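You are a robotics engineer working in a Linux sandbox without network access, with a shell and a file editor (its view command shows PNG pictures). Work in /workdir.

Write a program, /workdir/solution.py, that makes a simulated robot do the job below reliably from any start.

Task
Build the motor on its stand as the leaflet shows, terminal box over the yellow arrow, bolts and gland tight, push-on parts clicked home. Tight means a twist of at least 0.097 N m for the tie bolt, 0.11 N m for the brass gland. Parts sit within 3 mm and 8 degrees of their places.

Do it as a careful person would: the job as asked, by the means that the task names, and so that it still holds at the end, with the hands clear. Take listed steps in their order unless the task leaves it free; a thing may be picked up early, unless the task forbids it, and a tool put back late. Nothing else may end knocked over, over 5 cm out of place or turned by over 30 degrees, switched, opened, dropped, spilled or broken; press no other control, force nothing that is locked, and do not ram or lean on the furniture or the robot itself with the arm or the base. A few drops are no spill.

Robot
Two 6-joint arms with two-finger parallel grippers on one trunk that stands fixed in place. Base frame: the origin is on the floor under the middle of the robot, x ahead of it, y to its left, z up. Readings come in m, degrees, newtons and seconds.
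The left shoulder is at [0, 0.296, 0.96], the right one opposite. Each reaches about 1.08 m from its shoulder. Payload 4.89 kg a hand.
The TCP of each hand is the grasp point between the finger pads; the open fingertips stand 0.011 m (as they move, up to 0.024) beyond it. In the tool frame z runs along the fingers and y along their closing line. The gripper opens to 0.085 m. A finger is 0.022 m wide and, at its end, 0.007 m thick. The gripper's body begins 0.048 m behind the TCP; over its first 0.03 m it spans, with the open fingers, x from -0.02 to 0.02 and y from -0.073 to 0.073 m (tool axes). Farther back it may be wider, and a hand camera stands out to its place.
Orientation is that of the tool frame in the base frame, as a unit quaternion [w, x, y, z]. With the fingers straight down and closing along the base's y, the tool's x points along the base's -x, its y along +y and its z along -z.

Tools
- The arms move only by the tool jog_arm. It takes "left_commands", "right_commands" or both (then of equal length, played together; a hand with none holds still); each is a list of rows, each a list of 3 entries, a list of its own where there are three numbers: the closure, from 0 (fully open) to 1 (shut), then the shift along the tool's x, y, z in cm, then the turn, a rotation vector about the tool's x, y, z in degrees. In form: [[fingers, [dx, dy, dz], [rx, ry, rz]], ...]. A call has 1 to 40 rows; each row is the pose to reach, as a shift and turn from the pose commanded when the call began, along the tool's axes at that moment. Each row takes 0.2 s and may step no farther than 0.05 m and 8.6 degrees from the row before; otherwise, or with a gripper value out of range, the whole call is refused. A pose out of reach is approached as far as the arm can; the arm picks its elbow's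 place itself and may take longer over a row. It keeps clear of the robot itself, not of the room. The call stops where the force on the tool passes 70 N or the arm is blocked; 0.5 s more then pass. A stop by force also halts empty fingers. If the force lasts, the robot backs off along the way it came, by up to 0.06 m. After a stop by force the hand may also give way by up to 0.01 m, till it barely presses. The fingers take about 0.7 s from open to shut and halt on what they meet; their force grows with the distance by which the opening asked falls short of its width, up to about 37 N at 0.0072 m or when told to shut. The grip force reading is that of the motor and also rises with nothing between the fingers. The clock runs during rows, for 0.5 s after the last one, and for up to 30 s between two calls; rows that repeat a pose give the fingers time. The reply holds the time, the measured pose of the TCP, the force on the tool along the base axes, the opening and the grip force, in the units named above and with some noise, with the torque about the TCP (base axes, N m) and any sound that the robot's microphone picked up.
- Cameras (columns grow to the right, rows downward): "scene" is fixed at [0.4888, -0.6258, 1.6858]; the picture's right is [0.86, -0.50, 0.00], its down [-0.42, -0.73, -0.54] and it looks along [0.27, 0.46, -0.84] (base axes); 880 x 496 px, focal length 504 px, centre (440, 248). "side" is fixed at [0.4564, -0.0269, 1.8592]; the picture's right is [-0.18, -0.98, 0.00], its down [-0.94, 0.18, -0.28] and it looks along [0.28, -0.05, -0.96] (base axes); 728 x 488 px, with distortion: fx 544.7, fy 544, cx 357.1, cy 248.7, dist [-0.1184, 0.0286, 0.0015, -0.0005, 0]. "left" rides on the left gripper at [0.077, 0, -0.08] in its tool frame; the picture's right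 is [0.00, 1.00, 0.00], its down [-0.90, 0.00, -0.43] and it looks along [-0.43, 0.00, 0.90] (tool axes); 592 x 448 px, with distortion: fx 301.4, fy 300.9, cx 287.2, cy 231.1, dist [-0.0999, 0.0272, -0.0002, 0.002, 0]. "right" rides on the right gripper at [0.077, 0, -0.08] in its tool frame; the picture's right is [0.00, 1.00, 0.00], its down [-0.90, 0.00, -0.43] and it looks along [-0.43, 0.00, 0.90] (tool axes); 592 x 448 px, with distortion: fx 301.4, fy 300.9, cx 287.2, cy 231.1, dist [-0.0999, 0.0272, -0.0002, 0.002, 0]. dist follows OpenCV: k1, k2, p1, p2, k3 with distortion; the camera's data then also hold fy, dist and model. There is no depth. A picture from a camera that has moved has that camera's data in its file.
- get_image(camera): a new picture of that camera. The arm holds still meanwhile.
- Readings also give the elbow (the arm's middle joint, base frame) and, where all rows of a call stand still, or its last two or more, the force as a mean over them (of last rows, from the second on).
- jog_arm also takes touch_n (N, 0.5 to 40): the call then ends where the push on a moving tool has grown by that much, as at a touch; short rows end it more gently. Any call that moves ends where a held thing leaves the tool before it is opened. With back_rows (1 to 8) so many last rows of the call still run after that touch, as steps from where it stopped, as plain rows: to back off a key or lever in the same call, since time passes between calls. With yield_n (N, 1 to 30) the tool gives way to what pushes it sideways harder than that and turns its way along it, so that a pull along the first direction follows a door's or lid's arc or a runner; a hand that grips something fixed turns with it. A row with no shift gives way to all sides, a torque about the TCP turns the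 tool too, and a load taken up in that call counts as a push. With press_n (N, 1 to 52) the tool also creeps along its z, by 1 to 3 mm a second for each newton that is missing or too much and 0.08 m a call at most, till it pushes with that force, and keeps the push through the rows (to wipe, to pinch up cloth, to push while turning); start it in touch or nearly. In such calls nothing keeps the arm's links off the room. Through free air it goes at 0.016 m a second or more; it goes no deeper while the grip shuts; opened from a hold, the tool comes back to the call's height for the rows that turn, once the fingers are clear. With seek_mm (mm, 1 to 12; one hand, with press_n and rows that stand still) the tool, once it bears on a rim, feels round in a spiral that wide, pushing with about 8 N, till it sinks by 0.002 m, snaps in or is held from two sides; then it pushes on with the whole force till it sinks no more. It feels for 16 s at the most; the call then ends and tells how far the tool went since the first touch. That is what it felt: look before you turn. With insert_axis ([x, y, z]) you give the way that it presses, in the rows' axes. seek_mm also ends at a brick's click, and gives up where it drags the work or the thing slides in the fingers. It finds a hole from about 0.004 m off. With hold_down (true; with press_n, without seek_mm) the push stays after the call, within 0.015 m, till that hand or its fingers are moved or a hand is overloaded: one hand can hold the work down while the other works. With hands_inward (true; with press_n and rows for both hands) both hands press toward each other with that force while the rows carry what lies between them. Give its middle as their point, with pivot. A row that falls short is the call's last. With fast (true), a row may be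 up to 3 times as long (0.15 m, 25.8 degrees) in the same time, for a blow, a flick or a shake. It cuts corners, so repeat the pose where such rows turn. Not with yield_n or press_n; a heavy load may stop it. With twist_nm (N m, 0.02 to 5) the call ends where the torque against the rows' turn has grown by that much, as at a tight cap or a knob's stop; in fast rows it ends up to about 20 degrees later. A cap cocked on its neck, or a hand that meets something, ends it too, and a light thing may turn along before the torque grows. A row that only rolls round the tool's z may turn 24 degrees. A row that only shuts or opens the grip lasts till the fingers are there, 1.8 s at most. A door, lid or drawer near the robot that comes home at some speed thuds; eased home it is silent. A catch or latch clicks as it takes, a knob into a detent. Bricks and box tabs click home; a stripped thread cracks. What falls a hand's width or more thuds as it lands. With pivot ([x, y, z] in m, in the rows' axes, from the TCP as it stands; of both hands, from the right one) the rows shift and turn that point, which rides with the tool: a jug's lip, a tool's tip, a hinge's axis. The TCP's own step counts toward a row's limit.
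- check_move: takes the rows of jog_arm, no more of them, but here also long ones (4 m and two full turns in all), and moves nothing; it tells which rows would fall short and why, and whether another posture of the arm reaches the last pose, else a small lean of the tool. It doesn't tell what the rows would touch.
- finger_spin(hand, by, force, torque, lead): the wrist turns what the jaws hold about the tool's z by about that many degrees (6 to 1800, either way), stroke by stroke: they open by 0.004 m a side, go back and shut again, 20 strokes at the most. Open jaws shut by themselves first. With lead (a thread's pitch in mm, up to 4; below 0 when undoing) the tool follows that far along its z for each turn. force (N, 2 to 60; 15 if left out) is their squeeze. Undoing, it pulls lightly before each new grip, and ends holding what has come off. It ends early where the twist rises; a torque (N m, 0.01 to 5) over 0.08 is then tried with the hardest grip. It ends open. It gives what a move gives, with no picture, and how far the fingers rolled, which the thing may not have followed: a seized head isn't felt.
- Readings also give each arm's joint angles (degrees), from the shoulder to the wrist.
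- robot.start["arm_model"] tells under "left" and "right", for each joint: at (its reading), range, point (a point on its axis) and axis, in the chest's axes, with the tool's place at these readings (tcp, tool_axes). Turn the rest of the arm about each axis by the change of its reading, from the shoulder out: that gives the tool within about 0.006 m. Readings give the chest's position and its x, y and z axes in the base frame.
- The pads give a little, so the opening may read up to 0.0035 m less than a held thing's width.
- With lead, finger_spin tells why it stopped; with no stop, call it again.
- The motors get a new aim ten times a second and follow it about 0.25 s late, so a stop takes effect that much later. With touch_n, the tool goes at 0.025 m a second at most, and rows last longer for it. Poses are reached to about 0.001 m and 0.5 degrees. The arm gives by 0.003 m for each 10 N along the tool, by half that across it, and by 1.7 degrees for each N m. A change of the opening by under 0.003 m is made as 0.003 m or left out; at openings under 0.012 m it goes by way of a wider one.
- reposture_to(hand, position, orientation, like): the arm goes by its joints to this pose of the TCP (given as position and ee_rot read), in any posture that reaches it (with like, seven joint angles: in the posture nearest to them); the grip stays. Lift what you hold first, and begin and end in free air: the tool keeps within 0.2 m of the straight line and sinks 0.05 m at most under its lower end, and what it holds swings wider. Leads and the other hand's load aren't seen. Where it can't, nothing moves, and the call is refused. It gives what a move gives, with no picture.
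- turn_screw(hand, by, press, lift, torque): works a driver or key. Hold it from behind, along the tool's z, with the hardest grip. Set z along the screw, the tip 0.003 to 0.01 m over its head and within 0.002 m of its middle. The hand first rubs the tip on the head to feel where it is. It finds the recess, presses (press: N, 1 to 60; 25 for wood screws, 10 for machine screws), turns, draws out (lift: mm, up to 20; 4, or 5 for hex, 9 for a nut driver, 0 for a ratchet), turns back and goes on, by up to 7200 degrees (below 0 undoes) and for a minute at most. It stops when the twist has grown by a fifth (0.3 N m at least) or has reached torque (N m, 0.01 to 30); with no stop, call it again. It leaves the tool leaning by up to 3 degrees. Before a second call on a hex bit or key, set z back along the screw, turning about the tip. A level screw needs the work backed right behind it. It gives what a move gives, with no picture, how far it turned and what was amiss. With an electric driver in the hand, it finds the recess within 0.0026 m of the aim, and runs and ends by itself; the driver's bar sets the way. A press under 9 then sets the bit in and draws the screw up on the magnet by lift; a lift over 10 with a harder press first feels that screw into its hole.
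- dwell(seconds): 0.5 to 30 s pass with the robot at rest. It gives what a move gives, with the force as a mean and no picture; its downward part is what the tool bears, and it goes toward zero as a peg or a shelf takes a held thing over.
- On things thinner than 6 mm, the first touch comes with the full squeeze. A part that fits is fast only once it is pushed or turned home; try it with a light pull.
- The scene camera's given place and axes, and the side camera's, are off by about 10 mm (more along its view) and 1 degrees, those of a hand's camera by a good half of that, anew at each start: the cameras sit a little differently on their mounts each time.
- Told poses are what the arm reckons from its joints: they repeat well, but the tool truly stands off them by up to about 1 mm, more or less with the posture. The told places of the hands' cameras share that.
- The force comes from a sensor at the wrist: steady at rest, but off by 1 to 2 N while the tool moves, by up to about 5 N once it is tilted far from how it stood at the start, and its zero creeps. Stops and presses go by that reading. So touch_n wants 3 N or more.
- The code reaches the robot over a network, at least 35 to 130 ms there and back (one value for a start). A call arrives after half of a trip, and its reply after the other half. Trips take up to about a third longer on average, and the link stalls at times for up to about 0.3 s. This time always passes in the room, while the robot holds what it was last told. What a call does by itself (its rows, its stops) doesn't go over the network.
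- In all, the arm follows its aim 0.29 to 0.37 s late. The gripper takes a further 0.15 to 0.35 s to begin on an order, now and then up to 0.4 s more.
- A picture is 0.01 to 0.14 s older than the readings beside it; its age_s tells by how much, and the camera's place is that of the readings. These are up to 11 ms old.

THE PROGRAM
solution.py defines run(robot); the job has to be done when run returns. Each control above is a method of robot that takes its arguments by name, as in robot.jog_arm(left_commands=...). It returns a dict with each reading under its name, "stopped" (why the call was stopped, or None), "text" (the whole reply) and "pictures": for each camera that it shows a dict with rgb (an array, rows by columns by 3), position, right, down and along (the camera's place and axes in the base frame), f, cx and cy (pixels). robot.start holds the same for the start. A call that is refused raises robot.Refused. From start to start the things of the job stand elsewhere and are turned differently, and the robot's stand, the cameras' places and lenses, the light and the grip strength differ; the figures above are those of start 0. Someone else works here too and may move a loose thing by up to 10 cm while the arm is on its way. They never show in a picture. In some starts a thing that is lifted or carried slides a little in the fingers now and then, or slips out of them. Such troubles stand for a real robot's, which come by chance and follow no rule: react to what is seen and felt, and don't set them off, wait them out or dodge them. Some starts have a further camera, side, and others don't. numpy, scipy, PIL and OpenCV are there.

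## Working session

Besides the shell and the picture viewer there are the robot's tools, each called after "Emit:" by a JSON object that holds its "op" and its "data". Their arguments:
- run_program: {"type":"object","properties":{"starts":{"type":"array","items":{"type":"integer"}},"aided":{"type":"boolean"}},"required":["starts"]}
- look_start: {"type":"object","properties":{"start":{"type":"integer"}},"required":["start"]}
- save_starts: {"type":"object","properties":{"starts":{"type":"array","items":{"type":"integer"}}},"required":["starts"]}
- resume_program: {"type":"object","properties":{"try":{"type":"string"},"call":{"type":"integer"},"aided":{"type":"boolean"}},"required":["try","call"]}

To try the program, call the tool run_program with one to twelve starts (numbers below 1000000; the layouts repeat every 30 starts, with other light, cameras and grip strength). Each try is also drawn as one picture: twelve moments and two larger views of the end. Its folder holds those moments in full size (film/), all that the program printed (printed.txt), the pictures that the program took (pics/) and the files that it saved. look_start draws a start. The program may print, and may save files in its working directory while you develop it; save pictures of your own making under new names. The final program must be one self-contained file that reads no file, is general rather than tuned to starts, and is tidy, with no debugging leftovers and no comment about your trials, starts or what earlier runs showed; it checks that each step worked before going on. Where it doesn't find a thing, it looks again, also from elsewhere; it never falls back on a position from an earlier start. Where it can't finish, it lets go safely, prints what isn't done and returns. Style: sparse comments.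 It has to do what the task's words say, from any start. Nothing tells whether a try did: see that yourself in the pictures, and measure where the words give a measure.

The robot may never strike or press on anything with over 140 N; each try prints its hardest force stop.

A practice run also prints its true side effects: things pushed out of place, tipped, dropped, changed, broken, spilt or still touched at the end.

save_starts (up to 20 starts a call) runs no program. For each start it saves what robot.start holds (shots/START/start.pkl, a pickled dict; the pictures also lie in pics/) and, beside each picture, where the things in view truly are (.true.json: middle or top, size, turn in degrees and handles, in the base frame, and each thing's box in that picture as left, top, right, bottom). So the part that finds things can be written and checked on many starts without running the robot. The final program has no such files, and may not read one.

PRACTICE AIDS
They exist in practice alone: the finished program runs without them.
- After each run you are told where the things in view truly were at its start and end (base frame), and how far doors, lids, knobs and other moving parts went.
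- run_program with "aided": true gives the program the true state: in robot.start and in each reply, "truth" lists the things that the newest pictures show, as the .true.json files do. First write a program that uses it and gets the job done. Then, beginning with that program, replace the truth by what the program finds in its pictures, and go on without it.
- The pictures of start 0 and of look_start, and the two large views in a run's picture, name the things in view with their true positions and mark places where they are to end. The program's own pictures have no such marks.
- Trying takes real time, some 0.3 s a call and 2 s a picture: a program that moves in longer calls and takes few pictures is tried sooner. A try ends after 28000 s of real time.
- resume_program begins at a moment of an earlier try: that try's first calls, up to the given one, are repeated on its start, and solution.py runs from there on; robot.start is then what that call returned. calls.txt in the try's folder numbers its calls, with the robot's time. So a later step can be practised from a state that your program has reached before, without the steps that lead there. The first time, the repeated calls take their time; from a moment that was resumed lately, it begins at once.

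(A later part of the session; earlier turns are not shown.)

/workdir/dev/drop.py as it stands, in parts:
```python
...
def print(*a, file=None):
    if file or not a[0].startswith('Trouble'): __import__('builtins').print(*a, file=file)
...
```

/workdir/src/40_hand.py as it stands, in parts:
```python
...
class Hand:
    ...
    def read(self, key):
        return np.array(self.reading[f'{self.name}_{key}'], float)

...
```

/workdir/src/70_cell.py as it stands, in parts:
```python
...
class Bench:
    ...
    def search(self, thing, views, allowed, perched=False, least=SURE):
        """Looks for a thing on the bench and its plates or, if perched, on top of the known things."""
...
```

Emit:
{"op": "run_program", "data": {"starts": [1049,1063,1068,1050,1051,1052,1053,1054,1055,1056,1057,1058]}}

```text
start 1049: the program ran to its end; ended at 2599 s after 908 calls; force stops 0; side effects: none; picture: runs/039_start1049/film.png
truly, at the start (base frame, m): motor flange middle [0.702, 0.322, 0.735], turned 105.0 degrees; stator frame middle [0.929, 0.293, 0.765], turned -150.0 degrees; rear shield middle [0.731, 0.575, 0.738], turned 93.0 degrees; small rotor middle [0.747, -0.005, 0.754], turned -68.0 degrees; sealed bearing middle [0.685, -0.06, 0.752], turned -90.0 degrees; sealed bearing middle [0.685, -0.12, 0.752], turned -90.0 degrees; preload washer middle [0.685, -0.18, 0.749], turned -90.0 degrees; shaft seal middle [0.685, -0.235, 0.751], turned -90.0 degrees; motor capacitor middle [0.897, -0.087, 0.763], turned -156.0 degrees; terminal block middle [0.772, 0.207, 0.741], turned -76.0 degrees; tie bolt middle [0.87, -0.14, 0.784], turned -90.0 degrees; tie bolt middle [0.87, -0.188, 0.784], turned -90.0 degrees; tie bolt middle [0.87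, -0.236, 0.784], turned -90.0 degrees; tie bolt middle [0.87, -0.284, 0.784], turned -90.0 degrees; brass gland middle [0.634, -0.365, 0.735], turned -12.0 degrees; terminal box lid middle [0.966, -0.102, 0.736], turned -94.0 degrees
truly, at the end (base frame, m): motor flange middle [0.82, 0.1, 0.77], turned 89.0 degrees; stator frame middle [0.798, 0.119, 0.808], turned -91.0 degrees; rear shield middle [0.82, 0.1, 0.856], turned 89.0 degrees; small rotor middle [0.82, 0.1, 0.825], turned -72.0 degrees; sealed bearing middle [0.82, 0.1, 0.778], turned -76.0 degrees; sealed bearing middle [0.82, 0.1, 0.853], turned -70.0 degrees; preload washer middle [0.82, 0.1, 0.86], turned -69.0 degrees; shaft seal middle [0.821, 0.1, 0.873], turned -60.0 degrees; motor capacitor middle [0.821, 0.174, 0.804], turned 144.0 degrees; terminal block middle [0.739, 0.101, 0.811], turned -91.0 degrees; tie bolt middle [0.855, 0.064, 0.819], turned -69.0 degrees; tie bolt middle [0.785, 0.136, 0.819], turned -120.0 degrees; tie bolt middle [0.856, 0.135, 0.819], turned -131.0 degrees; tie bolt middle [0.784, 0.065, 0.819], turned -127.0 degrees; brass gland middle [0.738, 0.059, 0.828], turned 149.0 degrees; terminal box lid middle [0.739, 0.101, 0.823], turned -91.0 degrees
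Trouble: the fingers did not close on the block.
The motor is built.

start 1063: the program ran to its end; ended at 2645 s after 857 calls; force stops 0; side effects: none; picture: runs/039_start1063/film.png
truly, at the start (base frame, m): motor flange middle [0.701, 0.248, 0.735], turned 109.0 degrees; stator frame middle [0.926, 0.235, 0.765], turned 120.0 degrees; rear shield middle [0.693, 0.462, 0.738], turned 76.0 degrees; small rotor middle [0.702, -0.278, 0.757], turned -93.0 degrees; sealed bearing middle [0.658, -0.057, 0.752], turned -91.0 degrees; sealed bearing middle [0.657, -0.117, 0.752], turned -91.0 degrees; preload washer middle [0.656, -0.177, 0.749], turned -91.0 degrees; shaft seal middle [0.656, -0.232, 0.751], turned -91.0 degrees; motor capacitor middle [0.766, -0.228, 0.763], turned -66.0 degrees; terminal block middle [0.917, -0.063, 0.742], turned -155.0 degrees; tie bolt middle [0.842, -0.14, 0.784], turned -91.0 degrees; tie bolt middle [0.841, -0.188, 0.784], turned -91.0 degrees; tie bolt middle [0.841, -0.236, 0.784], turned -91.0 degrees; tie bolt middle [0.84, -0.284, 0.784], turned -91.0 degrees; brass gland middle [0.723, -0.124, 0.745], turned 30.0 degrees; terminal box lid middle [1.08, -0.241, 0.736], turned -64.0 degrees
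truly, at the end (base frame, m): motor flange middle [0.82, 0.1, 0.77], turned 89.0 degrees; stator frame middle [0.798, 0.119, 0.808], turned -91.0 degrees; rear shield middle [0.82, 0.1, 0.856], turned 89.0 degrees; small rotor middle [0.82, 0.1, 0.825], turned -88.0 degrees; sealed bearing middle [0.82, 0.1, 0.778], turned -77.0 degrees; sealed bearing middle [0.82, 0.1, 0.853], turned -42.0 degrees; preload washer middle [0.82, 0.1, 0.86], turned -72.0 degrees; shaft seal middle [0.82, 0.1, 0.873], turned -58.0 degrees; motor capacitor middle [0.82, 0.174, 0.804], turned -111.0 degrees; terminal block middle [0.739, 0.101, 0.811], turned -91.0 degrees; tie bolt middle [0.855, 0.064, 0.819], turned -131.0 degrees; tie bolt middle [0.785, 0.135, 0.819], turned -176.0 degrees; tie bolt middle [0.856, 0.135, 0.819], turned -126.0 degrees; tie bolt middle [0.784, 0.065, 0.819], turned -105.0 degrees; brass gland middle [0.738, 0.058, 0.828], turned 151.0 degrees; terminal box lid middle [0.739, 0.1, 0.823], turned -91.0 degrees
The motor is built.

start 1068: the program ran to its end; ended at 2568 s after 986 calls; force stops 0; side effects: none; picture: runs/039_start1068/film.png
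truly, at the start (base frame, m): motor flange middle [0.963, 0.207, 0.735], turned 140.0 degrees; stator frame middle [0.847, 0.471, 0.765], turned 90.0 degrees; rear shield middle [0.684, 0.585, 0.738], turned -127.0 degrees; small rotor middle [0.834, -0.269, 0.813], turned -165.0 degrees; sealed bearing middle [0.685, 0.04, 0.752], turned -90.0 degrees; sealed bearing middle [0.685, -0.02, 0.752], turned -90.0 degrees; preload washer middle [0.685, -0.08, 0.749], turned -90.0 degrees; shaft seal middle [0.685, -0.135, 0.751], turned -90.0 degrees; motor capacitor middle [0.65, -0.249, 0.753], turned -20.0 degrees; terminal block middle [0.647, 0.259, 0.742], turned -131.0 degrees; tie bolt middle [0.87, -0.04, 0.784], turned -90.0 degrees; tie bolt middle [0.87, -0.088, 0.784], turned -90.0 degrees; tie bolt middle [0.87, -0.136, 0.784], turned -90.0 degrees; tie bolt middle [0.87, -0.184, 0.784], turned -90.0 degrees; brass gland middle [0.647, 0.1, 0.735], turned -61.0 degrees; terminal box lid middle [0.756, -0.236, 0.743], turned 109.0 degrees
truly, at the end (base frame, m): motor flange middle [0.841, 0.194, 0.773], turned 65.0 degrees; stator frame middle [0.83, 0.218, 0.813], turned -115.0 degrees; rear shield middle [0.845, 0.189, 0.859], turned 155.0 degrees; small rotor middle [0.843, 0.191, 0.828], turned -147.0 degrees; sealed bearing middle [0.841, 0.194, 0.781], turned -101.0 degrees; sealed bearing middle [0.844, 0.189, 0.856], turned -78.0 degrees; preload washer middle [0.844, 0.188, 0.863], turned -79.0 degrees; shaft seal middle [0.685, -0.135, 0.751], turned -90.0 degrees; motor capacitor middle [0.65, -0.249, 0.753], turned -20.0 degrees; terminal block middle [0.647, 0.259, 0.742], turned -131.0 degrees; tie bolt middle [0.86, 0.144, 0.819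], turned -153.0 degrees; tie bolt middle [0.826, 0.238, 0.826], turned -147.0 degrees; tie bolt middle [0.89, 0.208, 0.822], turned -26.0 degrees; tie bolt middle [0.87, -0.184, 0.784], turned -90.0 degrees; brass gland middle [0.647, 0.1, 0.735], turned -61.0 degrees; terminal box lid middle [0.756, -0.236, 0.743], turned 109.0 degrees
Trouble: the flange slipped out of the fingers.
Trouble: the shield slipped out of the fingers.
Trouble: the fingers did not close on the hexagon.
Trouble: the third bolt is not to be found.
Trouble: the third bolt is not to be found.
Trouble: the third bolt is not to be found.
Trouble: the third bolt is not to be found.
Trouble: the third bolt is not to be found.
Trouble: the third bolt is not to be found.
Trouble: the third bolt is not to be found.
Stopped, as the third bolt is not to be found. Not done: third bolt, fourth bolt, capacitor, block, gland, lid, seal, fan, collar, cowl.

start 1050: the program ran to its end; ended at 2774 s after 943 calls; force stops 0; side effects: none; picture: runs/039_start1050/film.png
truly, at the start (base frame, m): motor flange middle [0.966, 0.023, 0.735], turned 176.0 degrees; stator frame middle [0.918, 0.201, 0.765], turned 170.0 degrees; rear shield middle [0.751, 0.278, 0.738], turned 91.0 degrees; small rotor middle [0.706, -0.012, 0.813], turned -164.0 degrees; sealed bearing middle [0.663, -0.154, 0.752], turned -86.0 degrees; sealed bearing middle [0.667, -0.213, 0.752], turned -86.0 degrees; preload washer middle [0.671, -0.273, 0.749], turned -86.0 degrees; shaft seal middle [0.674, -0.328, 0.751], turned -86.0 degrees; motor capacitor middle [0.87, -0.503, 0.753], turned 171.0 degrees; terminal block middle [0.927, -0.397, 0.736], turned 101.0 degrees; tie bolt middle [0.853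, -0.221, 0.784], turned -86.0 degrees; tie bolt middle [0.856, -0.269, 0.784], turned -86.0 degrees; tie bolt middle [0.859, -0.317, 0.784], turned -86.0 degrees; tie bolt middle [0.862, -0.365, 0.784], turned -86.0 degrees; brass gland middle [0.756, -0.091, 0.735], turned -121.0 degrees; terminal box lid middle [0.977, -0.155, 0.736], turned -5.0 degrees
truly, at the end (base frame, m): motor flange middle [0.82, 0.0, 0.77], turned 180.0 degrees; stator frame middle [0.798, 0.019, 0.808], turned -90.0 degrees; rear shield middle [0.82, 0.0, 0.856], turned 89.0 degrees; small rotor middle [0.82, 0.0, 0.825], turned -152.0 degrees; sealed bearing middle [0.82, 0.0, 0.778], turned -90.0 degrees; sealed bearing middle [0.82, -0.001, 0.853], turned -68.0 degrees; preload washer middle [0.82, -0.001, 0.86], turned -70.0 degrees; shaft seal middle [0.82, 0.0, 0.873], turned -62.0 degrees; motor capacitor middle [0.82, 0.074, 0.804], turned -83.0 degrees; terminal block middle [0.739, 0.0, 0.811], turned 90.0 degrees; tie bolt middle [0.855, -0.036, 0.819], turned -127.0 degrees; tie bolt middle [0.785, 0.035, 0.819], turned -124.0 degrees; tie bolt middle [0.856, 0.035, 0.819], turned -132.0 degrees; tie bolt middle [0.784, -0.035, 0.819], turned -66.0 degrees; brass gland middle [0.739, -0.042, 0.828], turned 30.0 degrees; terminal box lid middle [0.739, 0.0, 0.823], turned -91.0 degrees
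The motor is built.

start 1051: the program ran to its end; ended at 2834 s after 926 calls; force stops 0; side effects: none; picture: runs/039_start1051/film.png
truly, at the start (base frame, m): motor flange middle [0.672, 0.12, 0.735], turned 76.0 degrees; stator frame middle [0.958, 0.301, 0.765], turned 74.0 degrees; rear shield middle [0.728, 0.35, 0.738], turned -23.0 degrees; small rotor middle [0.954, -0.21, 0.813], turned 19.0 degrees; sealed bearing middle [0.685, -0.06, 0.752], turned -90.0 degrees; sealed bearing middle [0.685, -0.12, 0.752], turned -90.0 degrees; preload washer middle [0.685, -0.18, 0.749], turned -90.0 degrees; shaft seal middle [0.685, -0.235, 0.751], turned -90.0 degrees; motor capacitor middle [1.046, -0.192, 0.753], turned 134.0 degrees; terminal block middle [0.632, -0.052, 0.742], turned -94.0 degrees; tie bolt middle [0.87, -0.14, 0.784], turned -90.0 degrees; tie bolt middle [0.87, -0.188, 0.784], turned -90.0 degrees; tie bolt middle [0.87, -0.236, 0.784], turned -90.0 degrees; tie bolt middle [0.87, -0.284, 0.784], turned -90.0 degrees; brass gland middle [0.921, -0.357, 0.735], turned -92.0 degrees; terminal box lid middle [0.805, 0.008, 0.742], turned 55.0 degrees
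truly, at the end (base frame, m): motor flange middle [0.82, 0.1, 0.77], turned 90.0 degrees; stator frame middle [0.798, 0.118, 0.808], turned -90.0 degrees; rear shield middle [0.82, 0.099, 0.856], turned -1.0 degrees; small rotor middle [0.82, 0.099, 0.825], turned 48.0 degrees; sealed bearing middle [0.82, 0.099, 0.778], turned -75.0 degrees; sealed bearing middle [0.82, 0.099, 0.853], turned -53.0 degrees; preload washer middle [0.82, 0.1, 0.86], turned -72.0 degrees; shaft seal middle [0.82, 0.099, 0.873], turned -60.0 degrees; motor capacitor middle [0.82, 0.174, 0.804], turned 89.0 degrees; terminal block middle [0.739, 0.1, 0.811], turned -91.0 degrees; tie bolt middle [0.855, 0.064, 0.819], turned -133.0 degrees; tie bolt middle [0.785, 0.135, 0.819], turned 178.0 degrees; tie bolt middle [0.856, 0.135, 0.819], turned -126.0 degrees; tie bolt middle [0.784, 0.064, 0.819], turned -126.0 degrees; brass gland middle [0.739, 0.058, 0.828], turned 149.0 degrees; terminal box lid middle [0.739, 0.1, 0.823], turned 89.0 degrees
Trouble: the stator slipped out of the fingers.
Trouble: the second bearing slipped out of the fingers.
Trouble: the washer slipped out of the fingers.
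Trouble: the lid slipped out of the fingers.
The motor is built.

start 1052: the program ran to its end; ended at 3732 s after 1791 calls; force stops 0; side effects: none; picture: runs/039_start1052/film.png
truly, at the start (base frame, m): motor flange middle [0.814, 0.276, 0.735], turned -21.0 degrees; stator frame middle [1.004, 0.255, 0.765], turned 80.0 degrees; rear shield middle [0.721, 0.441, 0.738], turned -104.0 degrees; small rotor middle [0.778, 0.056, 0.813], turned -155.0 degrees; sealed bearing middle [0.727, -0.095, 0.752], turned -91.0 degrees; sealed bearing middle [0.726, -0.155, 0.752], turned -91.0 degrees; preload washer middle [0.726, -0.215, 0.749], turned -91.0 degrees; shaft seal middle [0.725, -0.27, 0.751], turned -91.0 degrees; motor capacitor middle [0.704, 0.04, 0.753], turned -129.0 degrees; terminal block middle [0.729, -0.314, 0.752], turned -92.0 degrees; tie bolt middle [0.911, -0.177, 0.784], turned -91.0 degrees; tie bolt middle [0.911, -0.225, 0.784], turned -91.0 degrees; tie bolt middle [0.91, -0.273, 0.784], turned -91.0 degrees; tie bolt middle [0.909, -0.321, 0.784], turned -91.0 degrees; brass gland middle [0.844, -0.08, 0.745], turned 179.0 degrees; terminal box lid middle [0.699, -0.428, 0.736], turned 152.0 degrees
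truly, at the end (base frame, m): motor flange middle [0.87, 0.05, 0.77], turned 0.0 degrees; stator frame middle [0.848, 0.069, 0.808], turned -90.0 degrees; rear shield middle [0.871, 0.05, 0.856], turned 179.0 degrees; small rotor middle [0.87, 0.049, 0.825], turned -158.0 degrees; sealed bearing middle [0.87, 0.05, 0.778], turned -75.0 degrees; sealed bearing middle [0.87, 0.05, 0.853], turned -68.0 degrees; preload washer middle [0.87, 0.049, 0.86], turned -53.0 degrees; shaft seal middle [0.87, 0.049, 0.873], turned -77.0 degrees; motor capacitor middle [0.871, 0.124, 0.804], turned 156.0 degrees; terminal block middle [0.789, 0.05, 0.811], turned -90.0 degrees; tie bolt middle [0.905, 0.014, 0.819], turned -142.0 degrees; tie bolt middle [0.835, 0.085, 0.819], turned -124.0 degrees; tie bolt middle [0.906, 0.085, 0.819], turned -62.0 degrees; tie bolt middle [0.834, 0.015, 0.819], turned -75.0 degrees; brass gland middle [0.789, 0.008, 0.828], turned 150.0 degrees; terminal box lid middle [0.789, 0.05, 0.823], turned 89.0 degrees
Trouble: the third bolt slipped out of the fingers.
The motor is built.

start 1053: the program ran to its end; ended at 2388 s after 809 calls; force stops 0; side effects: none; picture: runs/039_start1053/film.png
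truly, at the start (base frame, m): motor flange middle [0.712, 0.381, 0.735], turned 75.0 degrees; stator frame middle [0.921, 0.39, 0.765], turned 64.0 degrees; rear shield middle [0.73, 0.551, 0.738], turned 65.0 degrees; small rotor middle [0.622, 0.06, 0.813], turned -159.0 degrees; sealed bearing middle [0.685, 0.04, 0.752], turned -90.0 degrees; sealed bearing middle [0.685, -0.02, 0.752], turned -90.0 degrees; preload washer middle [0.685, -0.08, 0.749], turned -90.0 degrees; shaft seal middle [0.685, -0.135, 0.751], turned -90.0 degrees; motor capacitor middle [0.762, -0.343, 0.753], turned 150.0 degrees; terminal block middle [0.625, -0.152, 0.742], turned -173.0 degrees; tie bolt middle [0.87, -0.04, 0.784], turned -90.0 degrees; tie bolt middle [0.87, -0.088, 0.784], turned -90.0 degrees; tie bolt middle [0.87, -0.136, 0.784], turned -90.0 degrees; tie bolt middle [0.87, -0.184, 0.784], turned -90.0 degrees; brass gland middle [0.785, 0.111, 0.735], turned -110.0 degrees; terminal box lid middle [1.008, -0.187, 0.736], turned -166.0 degrees
truly, at the end (base frame, m): motor flange middle [0.82, 0.2, 0.77], turned 90.0 degrees; stator frame middle [0.798, 0.219, 0.808], turned -91.0 degrees; rear shield middle [0.82, 0.2, 0.856], turned -1.0 degrees; small rotor middle [0.82, 0.2, 0.825], turned -145.0 degrees; sealed bearing middle [0.82, 0.2, 0.778], turned -105.0 degrees; sealed bearing middle [0.82, 0.2, 0.853], turned -59.0 degrees; preload washer middle [0.82, 0.199, 0.86], turned -44.0 degrees; shaft seal middle [0.821, 0.2, 0.873], turned -32.0 degrees; motor capacitor middle [0.82, 0.274, 0.804], turned 104.0 degrees; terminal block middle [0.739, 0.201, 0.811], turned -91.0 degrees; tie bolt middle [0.855, 0.164, 0.819], turned -125.0 degrees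; tie bolt middle [0.785, 0.236, 0.819], turned -119.0 degrees; tie bolt middle [0.856, 0.235, 0.819], turned 174.0 degrees; tie bolt middle [0.784, 0.165, 0.819], turned -127.0 degrees; brass gland middle [0.739, 0.159, 0.828], turned 90.0 degrees; terminal box lid middle [0.739, 0.201, 0.823], turned -90.0 degrees
The motor is built.

start 1054: the program ran to its end; ended at 2542 s after 864 calls; force stops 0; side effects: none; picture: runs/039_start1054/film.png
truly, at the start (base frame, m): motor flange middle [0.726, 0.199, 0.735], turned 127.0 degrees; stator frame middle [0.948, 0.147, 0.765], turned -5.0 degrees; rear shield middle [0.685, 0.39, 0.738], turned -132.0 degrees; small rotor middle [0.698, -0.009, 0.813], turned -180.0 degrees; sealed bearing middle [0.694, -0.155, 0.752], turned -90.0 degrees; sealed bearing middle [0.695, -0.215, 0.752], turned -90.0 degrees; preload washer middle [0.695, -0.275, 0.749], turned -90.0 degrees; shaft seal middle [0.695, -0.33, 0.751], turned -90.0 degrees; motor capacitor middle [0.967, -0.485, 0.753], turned 173.0 degrees; terminal block middle [0.677, -0.462, 0.742], turned 159.0 degrees; tie bolt middle [0.88, -0.234, 0.784], turned -90.0 degrees; tie bolt middle [0.88, -0.282, 0.784], turned -90.0 degrees; tie bolt middle [0.88, -0.33, 0.784], turned -90.0 degrees; tie bolt middle [0.881, -0.378, 0.784], turned -90.0 degrees; brass gland middle [0.647, -0.281, 0.738], turned -96.0 degrees; terminal box lid middle [1.01, -0.304, 0.736], turned -48.0 degrees
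truly, at the end (base frame, m): motor flange middle [0.82, 0.0, 0.77], turned 90.0 degrees; stator frame middle [0.798, 0.019, 0.808], turned -90.0 degrees; rear shield middle [0.82, 0.0, 0.856], turned 180.0 degrees; small rotor middle [0.82, -0.001, 0.825], turned 167.0 degrees; sealed bearing middle [0.82, -0.001, 0.778], turned -90.0 degrees; sealed bearing middle [0.82, -0.001, 0.853], turned -52.0 degrees; preload washer middle [0.82, -0.001, 0.86], turned -68.0 degrees; shaft seal middle [0.82, -0.001, 0.873], turned -107.0 degrees; motor capacitor middle [0.82, 0.074, 0.804], turned -82.0 degrees; terminal block middle [0.739, -0.001, 0.811], turned 90.0 degrees; tie bolt middle [0.855, -0.036, 0.819], turned 168.0 degrees; tie bolt middle [0.785, 0.035, 0.819], turned -119.0 degrees; tie bolt middle [0.856, 0.035, 0.819], turned -69.0 degrees; tie bolt middle [0.784, -0.035, 0.819], turned -67.0 degrees; brass gland middle [0.739, -0.042, 0.828], turned 150.0 degrees; terminal box lid middle [0.739, 0.0, 0.823], turned -90.0 degrees
The motor is built.

start 1055: the program ran to its end; ended at 2548 s after 879 calls; force stops 0; side effects: none; picture: runs/039_start1055/film.png
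truly, at the start (base frame, m): motor flange middle [0.744, 0.393, 0.735], turned 17.0 degrees; stator frame middle [0.948, 0.322, 0.765], turned -32.0 degrees; rear shield middle [0.713, 0.556, 0.738], turned -5.0 degrees; small rotor middle [0.971, 0.108, 0.747], turned 47.0 degrees; sealed bearing middle [0.685, 0.04, 0.752], turned -90.0 degrees; sealed bearing middle [0.685, -0.02, 0.752], turned -90.0 degrees; preload washer middle [0.685, -0.08, 0.749], turned -90.0 degrees; shaft seal middle [0.685, -0.135, 0.751], turned -90.0 degrees; motor capacitor middle [0.789, 0.071, 0.763], turned -22.0 degrees; terminal block middle [0.684, 0.145, 0.742], turned 87.0 degrees; tie bolt middle [0.87, -0.04, 0.784], turned -90.0 degrees; tie bolt middle [0.87, -0.088, 0.784], turned -90.0 degrees; tie bolt middle [0.87, -0.136, 0.784], turned -90.0 degrees; tie bolt middle [0.87, -0.184, 0.784], turned -90.0 degrees; brass gland middle [0.921, -0.068, 0.735], turned -54.0 degrees; terminal box lid middle [1.03, -0.137, 0.736], turned 75.0 degrees
truly, at the end (base frame, m): motor flange middle [0.82, 0.2, 0.77], turned 0.0 degrees; stator frame middle [0.798, 0.219, 0.808], turned -90.0 degrees; rear shield middle [0.82, 0.2, 0.856], turned 0.0 degrees; small rotor middle [0.82, 0.2, 0.825], turned -10.0 degrees; sealed bearing middle [0.82, 0.2, 0.778], turned -75.0 degrees; sealed bearing middle [0.82, 0.2, 0.853], turned -54.0 degrees; preload washer middle [0.821, 0.2, 0.86], turned -51.0 degrees; shaft seal middle [0.82, 0.2, 0.873], turned -44.0 degrees; motor capacitor middle [0.82, 0.274, 0.804], turned -98.0 degrees; terminal block middle [0.739, 0.2, 0.811], turned 89.0 degrees; tie bolt middle [0.855, 0.164, 0.819], turned -132.0 degrees; tie bolt middle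 [0.785, 0.235, 0.819], turned -124.0 degrees; tie bolt middle [0.856, 0.235, 0.819], turned 166.0 degrees; tie bolt middle [0.784, 0.165, 0.819], turned -126.0 degrees; brass gland middle [0.739, 0.158, 0.828], turned 150.0 degrees; terminal box lid middle [0.739, 0.2, 0.823], turned 90.0 degrees
Trouble: the rotor sits badly in the fingers.
Trouble: the fingers did not close on the gland.
The motor is built.

start 1056: the program ran to its end; ended at 2786 s after 1019 calls; force stops 0; side effects: none; picture: runs/039_start1056/film.png
truly, at the start (base frame, m): motor flange middle [0.758, 0.344, 0.735], turned -66.0 degrees; stator frame middle [0.944, 0.305, 0.765], turned 169.0 degrees; rear shield middle [0.753, 0.527, 0.738], turned -42.0 degrees; small rotor middle [0.754, 0.005, 0.747], turned 93.0 degrees; sealed bearing middle [0.673, -0.068, 0.752], turned -88.0 degrees; sealed bearing middle [0.675, -0.128, 0.752], turned -88.0 degrees; preload washer middle [0.676, -0.188, 0.749], turned -88.0 degrees; shaft seal middle [0.678, -0.243, 0.751], turned -88.0 degrees; motor capacitor middle [0.937, -0.299, 0.74], turned 87.0 degrees; terminal block middle [0.783, 0.224, 0.742], turned 69.0 degrees; tie bolt middle [0.86, -0.142, 0.784], turned -88.0 degrees; tie bolt middle [0.862, -0.19, 0.784], turned -88.0 degrees; tie bolt middle [0.863, -0.238, 0.784], turned -88.0 degrees; tie bolt middle [0.865, -0.286, 0.784], turned -88.0 degrees; brass gland middle [0.932, -0.33, 0.735], turned 76.0 degrees; terminal box lid middle [0.701, 0.162, 0.736], turned 41.0 degrees
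truly, at the end (base frame, m): motor flange middle [0.842, 0.094, 0.773], turned -116.0 degrees; stator frame middle [0.831, 0.119, 0.813], turned -116.0 degrees; rear shield middle [0.845, 0.089, 0.859], turned -116.0 degrees; small rotor middle [0.844, 0.091, 0.828], turned -145.0 degrees; sealed bearing middle [0.842, 0.094, 0.781], turned -101.0 degrees; sealed bearing middle [0.845, 0.089, 0.856], turned -101.0 degrees; preload washer middle [0.846, 0.089, 0.863], turned -88.0 degrees; shaft seal middle [0.678, -0.243, 0.751], turned -88.0 degrees; motor capacitor middle [0.937, -0.299, 0.74], turned 87.0 degrees; terminal block middle [0.783, 0.224, 0.742], turned 69.0 degrees; tie bolt middle [0.86, 0.044, 0.819], turned -164.0 degrees; tie bolt middle [0.827, 0.138, 0.826], turned 149.0 degrees; tie bolt middle [0.891, 0.108, 0.823], turned 29.0 degrees; tie bolt middle [0.865, -0.286, 0.784], turned -88.0 degrees; brass gland middle [0.932, -0.33, 0.735], turned 76.0 degrees; terminal box lid middle [0.701, 0.162, 0.736], turned 41.0 degrees
Trouble: the fingers did not close on the hexagon.
Trouble: the third bolt is not to be found.
Trouble: the third bolt is not to be found.
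Trouble: the third bolt is not to be found.
Trouble: the third bolt is not to be found.
Trouble: the third bolt is not to be found.
Trouble: the third bolt is not to be found.
Trouble: the third bolt is not to be found.
Stopped, as the third bolt is not to be found. Not done: third bolt, fourth bolt, capacitor, block, gland, lid, seal, fan, collar, cowl.

start 1057: the program ran to its end; ended at 2652 s after 971 calls; force stops 0; side effects: none; picture: runs/039_start1057/film.png
truly, at the start (base frame, m): motor flange middle [0.681, 0.113, 0.735], turned -148.0 degrees; stator frame middle [0.924, 0.282, 0.765], turned 162.0 degrees; rear shield middle [0.703, 0.308, 0.738], turned -22.0 degrees; small rotor middle [0.968, -0.038, 0.813], turned 9.0 degrees; sealed bearing middle [0.669, -0.045, 0.752], turned -88.0 degrees; sealed bearing middle [0.671, -0.105, 0.752], turned -88.0 degrees; preload washer middle [0.674, -0.165, 0.749], turned -88.0 degrees; shaft seal middle [0.676, -0.219, 0.751], turned -88.0 degrees; motor capacitor middle [0.721, -0.179, 0.763], turned 162.0 degrees; terminal block middle [0.629, -0.379, 0.742], turned 156.0 degrees; tie bolt middle [0.857, -0.117, 0.784], turned -88.0 degrees; tie bolt middle [0.859, -0.165, 0.784], turned -88.0 degrees; tie bolt middle [0.861, -0.213, 0.784], turned -88.0 degrees; tie bolt middle [0.863, -0.261, 0.784], turned -88.0 degrees; brass gland middle [0.927, -0.114, 0.735], turned 172.0 degrees; terminal box lid middle [0.797, -0.406, 0.736], turned 128.0 degrees
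truly, at the end (base frame, m): motor flange middle [0.842, 0.094, 0.773], turned 155.0 degrees; stator frame middle [0.831, 0.119, 0.813], turned -115.0 degrees; rear shield middle [0.845, 0.089, 0.859], turned -25.0 degrees; small rotor middle [0.844, 0.091, 0.828], turned -4.0 degrees; sealed bearing middle [0.842, 0.094, 0.781], turned -101.0 degrees; sealed bearing middle [0.845, 0.089, 0.856], turned -100.0 degrees; preload washer middle [0.846, 0.088, 0.863], turned -173.0 degrees; shaft seal middle [0.676, -0.219, 0.751], turned -88.0 degrees; motor capacitor middle [0.721, -0.179, 0.763], turned 162.0 degrees; terminal block middle [0.629, -0.379, 0.742], turned 156.0 degrees; tie bolt middle [0.86, 0.044, 0.819], turned -157.0 degrees; tie bolt middle [0.827, 0.138, 0.826], turned -141.0 degrees; tie bolt middle [0.891, 0.108, 0.822], turned 32.0 degrees; tie bolt middle [0.863, -0.261, 0.784], turned -88.0 degrees; brass gland middle [0.927, -0.114, 0.735], turned 172.0 degrees; terminal box lid middle [0.797, -0.406, 0.736], turned 128.0 degrees
Trouble: the first bolt slipped out of the fingers.
Trouble: the fingers did not close on the hexagon.
Trouble: the third bolt is not to be found.
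Trouble: the third bolt is not to be found.
Trouble: the third bolt is not to be found.
Trouble: the third bolt is not to be found.
Trouble: the third bolt is not to be found.
Trouble: the third bolt is not to be found.
Trouble: the third bolt is not to be found.
Stopped, as the third bolt is not to be found. Not done: third bolt, fourth bolt, capacitor, block, gland, lid, seal, fan, collar, cowl.

start 1058: the program ran to its end; ended at 2669 s after 882 calls; force stops 0; side effects: none; picture: runs/039_start1058/film.png
truly, at the start (base frame, m): motor flange middle [0.735, 0.31, 0.735], turned -77.0 degrees; stator frame middle [0.921, 0.285, 0.765], turned 16.0 degrees; rear shield middle [0.791, 0.502, 0.738], turned 26.0 degrees; small rotor middle [0.952, 0.095, 0.813], turned -31.0 degrees; sealed bearing middle [0.657, -0.031, 0.752], turned -90.0 degrees; sealed bearing middle [0.657, -0.091, 0.752], turned -90.0 degrees; preload washer middle [0.657, -0.151, 0.749], turned -90.0 degrees; shaft seal middle [0.658, -0.206, 0.751], turned -90.0 degrees; motor capacitor middle [0.625, 0.1, 0.753], turned 27.0 degrees; terminal block middle [0.893, -0.064, 0.746], turned -24.0 degrees; tie bolt middle [0.842, -0.111, 0.784], turned -90.0 degrees; tie bolt middle [0.843, -0.159, 0.784], turned -90.0 degrees; tie bolt middle [0.843, -0.207, 0.784], turned -90.0 degrees; tie bolt middle [0.843, -0.255, 0.784], turned -90.0 degrees; brass gland middle [0.74, 0.015, 0.736], turned -97.0 degrees; terminal box lid middle [0.958, -0.016, 0.736], turned 169.0 degrees
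truly, at the end (base frame, m): motor flange middle [0.82, 0.1, 0.77], turned -91.0 degrees; stator frame middle [0.798, 0.119, 0.808], turned -90.0 degrees; rear shield middle [0.82, 0.1, 0.856], turned 0.0 degrees; small rotor middle [0.82, 0.1, 0.825], turned -31.0 degrees; sealed bearing middle [0.82, 0.1, 0.778], turned -76.0 degrees; sealed bearing middle [0.82, 0.1, 0.853], turned -74.0 degrees; preload washer middle [0.82, 0.099, 0.86], turned -70.0 degrees; shaft seal middle [0.82, 0.1, 0.873], turned -61.0 degrees; motor capacitor middle [0.82, 0.174, 0.804], turned -48.0 degrees; terminal block middle [0.739, 0.1, 0.811], turned 90.0 degrees; tie bolt middle [0.855, 0.064, 0.819], turned -135.0 degrees; tie bolt middle [0.785, 0.135, 0.819], turned -122.0 degrees; tie bolt middle [0.856, 0.135, 0.819], turned -129.0 degrees; tie bolt middle [0.784, 0.065, 0.819], turned -131.0 degrees; brass gland middle [0.739, 0.058, 0.828], turned 140.0 degrees; terminal box lid middle [0.739, 0.1, 0.823], turned 90.0 degrees
Trouble: the stator slipped out of the fingers.
Trouble: the washer slipped out of the fingers.
Trouble: the fingers did not close on the block.
The motor is built.
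```

```bash
cd /workdir; for s in 1056 1057 1068; do echo == $s; f=runs/039_start$s/log.txt; n=$(grep -n "TROUBLE the fingers did not close on the hex" $f | head -1 | cut -d: -f1); a=$(head -$n $f | grep -n "# spin" | tail -1 | cut -d: -f1); sed -n "${a},${n}p" $f | cut -c1-330 | head -40; done
```

```text
== 1056
   # spin third bolt left 0.34 lean 0.0 roll -70.55
458 1299s jog_arm r 25  p [ 449.3 -619.9 1028.5] F [-0.3  0.7  1.2] o 28.8 g 0  
459 1304s jog_arm l 20  p [855.5 135.6 911.9] F [-0.8 -0.2 -0.3] o 24.9 g 0  
460 1307s jog_arm l 9  p [856.2 136.  912.3] F [-0.3 -0.3  0.1] o 24.9 g 0  
461 1309s jog_arm l 9  p [855.2 136.2 912.7] F [-0.1 -0.5  0. ] o 24.9 g 0  
462 1312s jog_arm l 9  p [856.2 135.3 911.5] F [-0.7 -0.4 -0.4] o 24.9 g 0  
463 1314s jog_arm l 9  p [856.  135.9 912.6] F [ 0.  -0.4 -0.1] o 24.9 g 0  
464 1317s jog_arm l 10 {'touch_n': 5} p [855.9 135.6 891.9] F [-0.2 -0.4  0.4] o 24.9 g 0  
465 1358s finger_spin l  {'hand': 'left', 'by': 720, 'torque': 0.1, 'lead': 1.0} p [855.8 135.7 890.1] F [-0.4 -0.3  0.1] o 22.4 g 0  fingers rolled: 720.0 | strokes: 5
466 1408s finger_spin l  {'hand': 'left', 'by': 720, 'torque': 0.1, 'lead': 1.0} p [856.2 135.6 888.1] F [ 0.  -0.3 -0.4] o 22.4 g 0  fingers rolled: 720.0 | strokes: 5
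467 1475s finger_spin l  {'hand': 'left', 'by': 720, 'torque': 0.1, 'lead': 1.0} p [856.  134.5 892.2] F [-0.6 -0.3 -0.5] o 0.0 g 31 the grip shut on nothing fingers rolled: 220.0 | strokes: 2
468 1476s jog_arm l 1  p [856.  134.5 892.2] F [-0.4 -0.3 -0.4] o 22.1 g 0  
469 1478s jog_arm l 2  p [856.  134.5 892.2] F [-0.7 -0.4 -0.5] o 22.1 g 0  
470 1480s jog_arm l 9  p [856.4 136.1 887.1] F [-0.6 -0.4 -0.7] o 22.1 g 0  
471 1481s jog_arm l 3  p [856.4 136.1 887.2] F [-0.9 -0.4 -0.4] o 22.1 g 0  
472 1483s jog_arm l 1  p [856.4 136.1 887.2] F [-0.7 -0.6 -0.5] o 0.0 g 34  
473 1484s jog_arm l 2  p [856.4 136.1 887.2] F [-0.7 -0.4 -0.5] o 0.0 g 33  
474 1485s jog_arm l 1  p [856.4 136.1 887.2] F [-0.7 -0.5 -0.5] o 22.1 g 0  
475 1486s jog_arm l 2  p [856.4 136.1 887.2] F [-0.6 -0.7 -0.6] o 22.1 g 0  
   # TROUBLE the fingers did not close on the hexagon 
== 1057
   # spin third bolt left 0.34 lean 0.0 roll -70.56
411 1189s jog_arm r 25  p [ 449.5 -619.5 1029.9] F [-0.1  1.1 -0.9] o 28.8 g 0  
412 1194s jog_arm l 20  p [855.4 135.3 911.4] F [-0.1  0.9  0.1] o 24.8 g 0  
413 1196s jog_arm l 9  p [854.8 136.1 912.2] F [-0.2  0.5  0.1] o 24.8 g 0  
414 1199s jog_arm l 9  p [855.6 135.9 912.8] F [0.  0.4 0.3] o 24.8 g 0  
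415 1201s jog_arm l 9  p [855.2 135.1 911.6] F [0.2 0.7 0.1] o 24.8 g 0  
416 1204s jog_arm l 9  p [855.2 135.5 911.5] F [0.5 0.5 0.7] o 24.8 g 0  
417 1207s jog_arm l 10 {'touch_n': 5} p [855.7 136.  892.4] F [0.  0.5 0.7] o 24.8 g 0  
418 1248s finger_spin l  {'hand': 'left', 'by': 720, 'torque': 0.1, 'lead': 1.0} p [855.2 134.7 890.9] F [0.1 0.4 0. ] o 22.3 g 0  fingers rolled: 720.0 | strokes: 5
419 1298s finger_spin l  {'hand': 'left', 'by': 720, 'torque': 0.1, 'lead': 1.0} p [855.2 134.3 889.2] F [0.4 0.3 0.4] o 22.3 g 0  fingers rolled: 720.0 | strokes: 5
420 1386s finger_spin l  {'hand': 'left', 'by': 720, 'torque': 0.1, 'lead': 1.0} p [857.1 130.9 892.2] F [-0.1  0.3 -0.1] o 0.0 g 28 the grip shut on nothing fingers rolled: 580.0 | strokes: 4
421 1387s jog_arm l 1  p [857.1 130.9 892.2] F [ 0.2  0.1 -0.1] o 22.0 g 0  
422 1388s jog_arm l 2  p [857.1 130.9 892.2] F [0.  0.4 0. ] o 22.0 g 0  
423 1391s jog_arm l 9  p [855.5 135.7 887.2] F [1.2 1.6 1.8] o 22.0 g 0  
424 1392s jog_arm l 3  p [855.5 135.7 887.2] F [1.  1.7 1.8] o 22.0 g 0  
425 1394s jog_arm l 1  p [855.3 135.4 887. ] F [0.  0.4 0.2] o 0.0 g 29  
426 1395s jog_arm l 2  p [855.3 135.4 887. ] F [0.1 0.3 0.4] o 0.0 g 29  
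427 1396s jog_arm l 1  p [855.5 135.6 887.1] F [1.2 0.9 0.7] o 21.6 g 0  
428 1397s jog_arm l 2  p [855.5 135.6 887.1] F [1.3 1.1 0.7] o 22.0 g 0  
   # TROUBLE the fingers did not close on the hexagon 
== 1068
   # spin third bolt left 0.25 lean 0.0 roll -63.61
432 1173s jog_arm l 18  p [855.5 228.8 925.6] F [-1.2 -0.1  0.7] o 24.8 g 0  
433 1175s jog_arm l 7  p [856.2 235.5 912.9] F [-0.6 -0.8 -0.9] o 24.8 g 0  
434 1177s jog_arm l 9  p [856.  235.8 912.5] F [-0.8 -0.5  0.2] o 24.8 g 0  
435 1180s jog_arm l 9  p [855.  235.4 912.2] F [-0.8 -0.6  0.1] o 24.8 g 0  
436 1182s jog_arm l 9  p [855.8 235.9 912.6] F [-0.2  0.  -0.6] o 24.8 g 0  
437 1185s jog_arm l 10 {'touch_n': 5} p [855.3 235.9 892.6] F [-0.5 -0.2 -0.2] o 24.8 g 0  
438 1226s finger_spin l  {'hand': 'left', 'by': 720, 'torque': 0.1, 'lead': 1.0} p [855.9 235.6 890.3] F [-0.3 -0.5 -0.3] o 22.4 g 0  fingers rolled: 720.0 | strokes: 5
439 1274s finger_spin l  {'hand': 'left', 'by': 720, 'torque': 0.1, 'lead': 1.0} p [855.5 235.3 887.8] F [-0.5 -0.2  0.3] o 22.4 g 0  fingers rolled: 720.0 | strokes: 5
440 1337s finger_spin l  {'hand': 'left', 'by': 720, 'torque': 0.1, 'lead': 1.0} p [854.5 232.4 893.5] F [-0.4 -1.  -0.4] o 0.0 g 19 the grip shut on nothing fingers rolled: 580.0 | strokes: 4
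441 1339s jog_arm l 1  p [854.5 232.4 893.5] F [-0.3 -0.7 -0.6] o 22.0 g 0  
442 1340s jog_arm l 2  p [854.5 232.4 893.5] F [-0.6 -0.8 -0.4] o 22.0 g 0  
443 1344s jog_arm l 18  p [856.2 235.6 887.4] F [0.7 0.4 0.5] o 22.0 g 0  
444 1345s jog_arm l 3  p [856.2 235.6 887.4] F [0.5 0.5 0.7] o 22.0 g 0  
445 1347s jog_arm l 1  p [856.2 235.6 887.4] F [ 0.4 -0.1  0.7] o 0.0 g 28  
446 1348s jog_arm l 2  p [856.2 235.5 887.4] F [0.3 0.  0.6] o 0.0 g 28  
447 1349s jog_arm l 1  p [856.3 235.6 887.4] F [0.5 0.2 0.7] o 22.0 g 0  
448 1350s jog_arm l 2  p [856.3 235.6 887.4] F [0.5 0.1 0.5] o 22.0 g 0  
   # TROUBLE the fingers did not close on the hexagon 
```

View /workdir/runs/039_start1056/film.png

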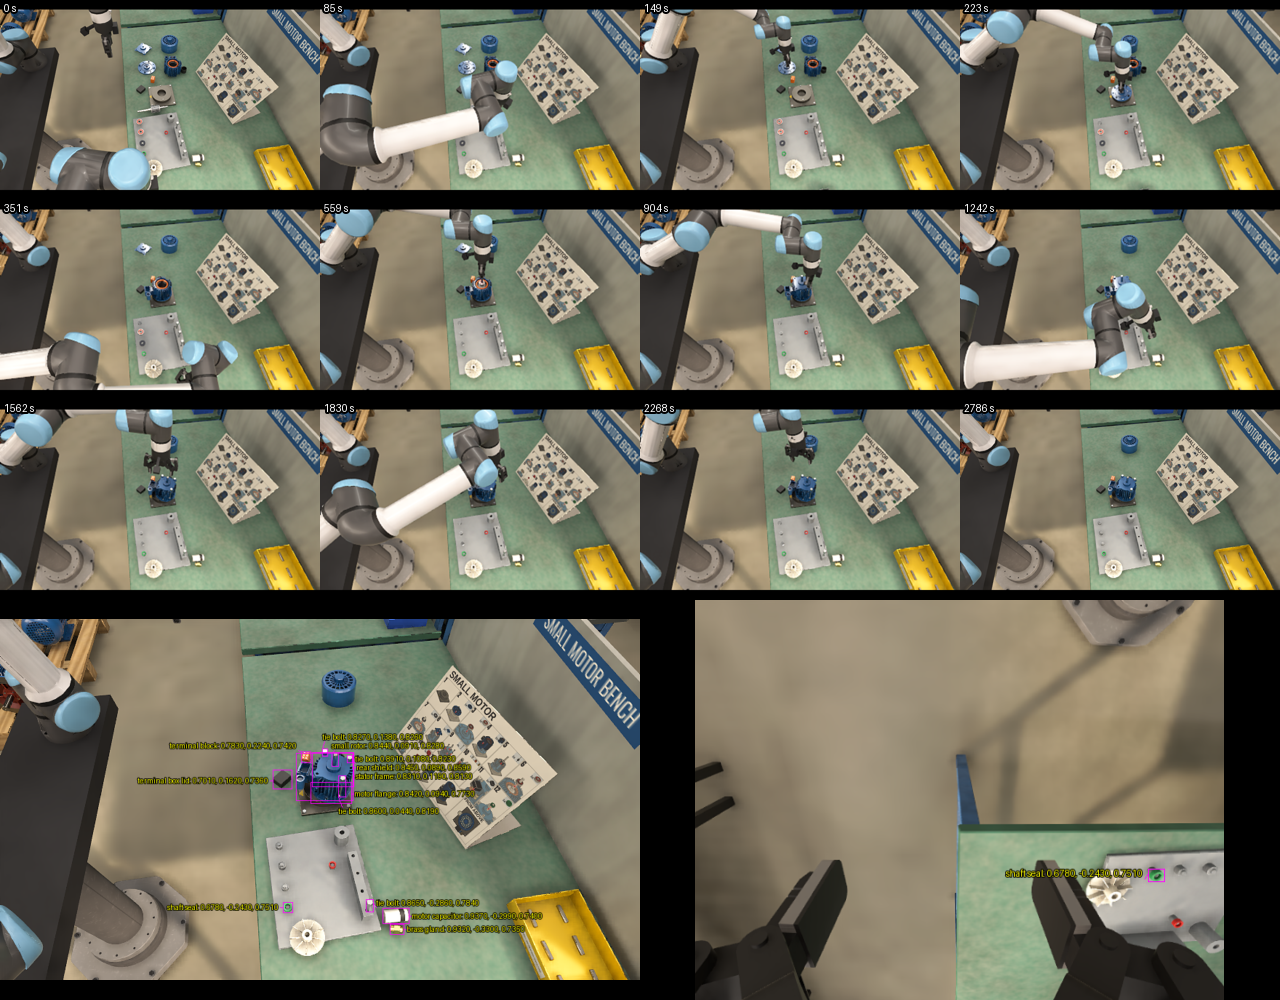

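```bash
cd /workdir && cat > tmp/s1.py <<'EOF'
import glob,re,collections
rows=[]
for f in sorted(glob.glob('/workdir/runs/0[23]*/log.txt')):
    run=f.split('/')[-2]
    if run<'027': continue
    L=open(f).read().split('\n'); name=None; z=t=None
    for i,l in enumerate(L):
        m=re.search(r'# spin (.*?) (left|right) (\S+) lean (\S+) roll (\S+)',l)
        if m: name=m.groups(); k=0
        m=re.match(r'\d+ (\d+)s (\w+) .*?p \[ *(\S+) +(\S+) +(\S+) *\] F \[(.*?)\] o (\S+) g (\S+) (.*)',l)
        if m:
            if m[2]=='finger_spin':
                k+=1
                last='finger_spin' not in L[i+1]
                if last: rows.append((run,name[0],name[1],float(name[4]),k,int(m[1])-t,round(float(m[5])-z,1),re.sub(r'\s+',' ',m[9])))
            t,z=int(m[1]),float(m[5])
c=collections.Counter((r[1].split()[-1],re.sub(r'[\d.]+','#',r[7])[:150]) for r in rows)
for k,v in c.most_common(): print(v,k)
print()
for r in rows:
    if r[0]>='039' and r[1]=='third bolt' or r[6]>0.9: print(*r[:7],r[7][-60:])
EOF
python tmp/s1.py | cut -c1-250 | head -70
```

```text
118 ('bolt', 'the twist at the wrist rose to the torque asked for fingers rolled: # | strokes: #')
36 ('gland', 'the twist at the wrist rose to the torque asked for fingers rolled: # | strokes: #')
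15 ('bolt', ' fingers rolled: # | strokes: #')
7 ('bolt', 'the grip shut on nothing fingers rolled: # | strokes: #')
1 ('bolt', 'the jaws are shut, and hold nothing fingers rolled: # | strokes: #')

027_start120 first bolt right 17.1 4 4 1.8  are shut, and hold nothing fingers rolled: 0.0 | strokes: 0
027_start120 fourth bolt right -41.42 4 23 1.1 se to the torque asked for fingers rolled: 39.0 | strokes: 2
027_start125 second bolt left -3.99 3 53 2.1 the grip shut on nothing fingers rolled: 644.0 | strokes: 5
027_start135 gland left 43.23 2 36 2.6 e to the torque asked for fingers rolled: 339.0 | strokes: 5
027_start144 third bolt left -69.98 3 57 1.9 the grip shut on nothing fingers rolled: 346.0 | strokes: 4
034_start1024 fourth bolt right -41.42 4 27 1.9 se to the torque asked for fingers rolled: 19.0 | strokes: 2
039_start1049 third bolt left -70.59 3 50 -0.9  fingers rolled: 720.0 | strokes: 5
039_start1050 first bolt right 17.05 3 82 5.3 the grip shut on nothing fingers rolled: 393.0 | strokes: 4
039_start1050 third bolt left -77.09 4 25 0.4 e to the torque asked for fingers rolled: 101.0 | strokes: 3
039_start1051 third bolt left -70.58 4 23 0.1 se to the torque asked for fingers rolled: 41.0 | strokes: 3
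039_start1052 gland right -83.67 2 36 1.4 e to the torque asked for fingers rolled: 355.0 | strokes: 4
039_start1053 third bolt left -63.65 4 22 0.1 se to the torque asked for fingers rolled: 36.0 | strokes: 2
039_start1054 third bolt left -77.12 4 13 0.0 ose to the torque asked for fingers rolled: 9.0 | strokes: 2
039_start1055 third bolt left -63.55 4 22 -0.3 se to the torque asked for fingers rolled: 32.0 | strokes: 3
039_start1056 third bolt left -70.55 3 67 4.1 the grip shut on nothing fingers rolled: 220.0 | strokes: 2
039_start1057 third bolt left -70.56 3 88 3.0 the grip shut on nothing fingers rolled: 580.0 | strokes: 4
039_start1058 third bolt left -70.64 4 13 0.1 ose to the torque asked for fingers rolled: 9.0 | strokes: 2
039_start1063 first bolt left -15.16 4 25 2.8 the grip shut on nothing fingers rolled: 38.0 | strokes: 1
039_start1063 third bolt left -70.5 4 23 0.0 se to the torque asked for fingers rolled: 41.0 | strokes: 3
039_start1068 third bolt left -63.61 3 63 5.7 the grip shut on nothing fingers rolled: 580.0 | strokes: 4
```

```bash
cd /workdir && cat > solution.py <<'EOF'
import numpy as np
np.set_printoptions(precision=1,suppress=True,linewidth=200)
def show(r):
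    T=[t for t in r.get('truth') or [] if t['name'] in('motor flange',) or t['name']=='tie bolt' and t['centre'][1]>0.12 and t['centre'][0]>0.84]
    print(round(r['t']),np.array(r['left_position'])*1000,np.array(r['left_joint angles']),round(r['left_opening']*1000,1),r.get('stopped'),[ (np.round(np.array(t['centre'])*1000).tolist(),t['yaw']) for t in T])
def run(robot):
    show(robot.start)
    r=robot.finger_spin(hand='left',by=720,torque=0.1,lead=1.0); show(r)
    print([l for l in r['text'].split('\n') if not l.startswith(('t:','left_','right_','chest','truth'))])
    show({**r,'truth':robot.get_image(camera='scene')['truth']})
EOF
sed -n 464,468p runs/039_start1056/calls.txt
```

```text
464 1316.8 s jog_arm
465 1358.4 s finger_spin
466 1408.2 s finger_spin
467 1474.9 s finger_spin
468 1476.4 s jog_arm
```

Emit:
{"op": "resume_program", "data": {"try": "039_start1056", "call": 466, "aided": true}}

```text
start 1056: the program ran to its end; ended at 1498 s after 2 calls; force stops 0; side effects: none; picture: runs/040_start1056/film.png
truly, at the start (base frame, m): motor flange middle [0.758, 0.344, 0.735], turned -66.0 degrees; stator frame middle [0.944, 0.305, 0.765], turned 169.0 degrees; rear shield middle [0.753, 0.527, 0.738], turned -42.0 degrees; small rotor middle [0.754, 0.005, 0.747], turned 93.0 degrees; sealed bearing middle [0.673, -0.068, 0.752], turned -88.0 degrees; sealed bearing middle [0.675, -0.128, 0.752], turned -88.0 degrees; preload washer middle [0.676, -0.188, 0.749], turned -88.0 degrees; shaft seal middle [0.678, -0.243, 0.751], turned -88.0 degrees; motor capacitor middle [0.937, -0.299, 0.74], turned 87.0 degrees; terminal block middle [0.783, 0.224, 0.742], turned 69.0 degrees; tie bolt middle [0.86, -0.142, 0.784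], turned -88.0 degrees; tie bolt middle [0.862, -0.19, 0.784], turned -88.0 degrees; tie bolt middle [0.863, -0.238, 0.784], turned -88.0 degrees; tie bolt middle [0.865, -0.286, 0.784], turned -88.0 degrees; brass gland middle [0.932, -0.33, 0.735], turned 76.0 degrees; terminal box lid middle [0.701, 0.162, 0.736], turned 41.0 degrees
truly, at the end (base frame, m): motor flange middle [0.842, 0.095, 0.773], turned -116.0 degrees; stator frame middle [0.831, 0.119, 0.813], turned -116.0 degrees; rear shield middle [0.845, 0.089, 0.859], turned -116.0 degrees; small rotor middle [0.844, 0.091, 0.828], turned -146.0 degrees; sealed bearing middle [0.842, 0.094, 0.781], turned -100.0 degrees; sealed bearing middle [0.845, 0.089, 0.856], turned -105.0 degrees; preload washer middle [0.846, 0.089, 0.863], turned -91.0 degrees; shaft seal middle [0.678, -0.243, 0.751], turned -88.0 degrees; motor capacitor middle [0.937, -0.299, 0.74], turned 87.0 degrees; terminal block middle [0.783, 0.224, 0.742], turned 69.0 degrees; tie bolt middle [0.86, 0.045, 0.819], turned -164.0 degrees; tie bolt middle [0.827, 0.139, 0.826], turned 149.0 degrees; tie bolt middle [0.891, 0.108, 0.822], turned 30.0 degrees; tie bolt middle [0.865, -0.286, 0.784], turned -88.0 degrees; brass gland middle [0.932, -0.33, 0.735], turned 76.0 degrees; terminal box lid middle [0.701, 0.162, 0.736], turned 41.0 degrees
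1408 [855.8 135.5 887.8] [  10.7   55.9    0.    44.1   99.2   90.6 -109.9] 22.4 None [([820.0, 100.0, 770.0], -90.0), ([855.0, 136.0, 821.0], -87.0)]
1498 [857.6 130.8 891.2] [10.8 56.2  0.  42.9 98.5 90.  30.3] 0.0 the grip shut on nothing [([842.0, 95.0, 773.0], -116.0)]
['fingers rolled: 580.0', 'strokes: 4', 'stopped: the grip shut on nothing']
1498 [857.6 130.8 891.2] [10.8 56.2  0.  42.9 98.5 90.  30.3] 0.0 the grip shut on nothing [([842.0, 95.0, 773.0], -116.0)]
```

```bash
cd /workdir && python - <<'EOF'
s=open('solution.py').read()
s=s[:s.index('def run')]+'''def run(robot):
    show(robot.start); print(robot.start['arm_model']['left']['range'])
    for k in range(7):
        r=robot.finger_spin(hand='left',by=140,torque=0.1,lead=1.0); show(r)
        print('   ',[l for l in r['text'].split('\\n') if not l.startswith(('t:','left_','right_','chest','truth','stopped'))], r['left_force'])
        if r['stopped']: break
    show({**r,'truth':robot.get_image(camera='scene')['truth']})
'''
open('solution.py','w').write(s)
EOF
```

```text
(no output)
```

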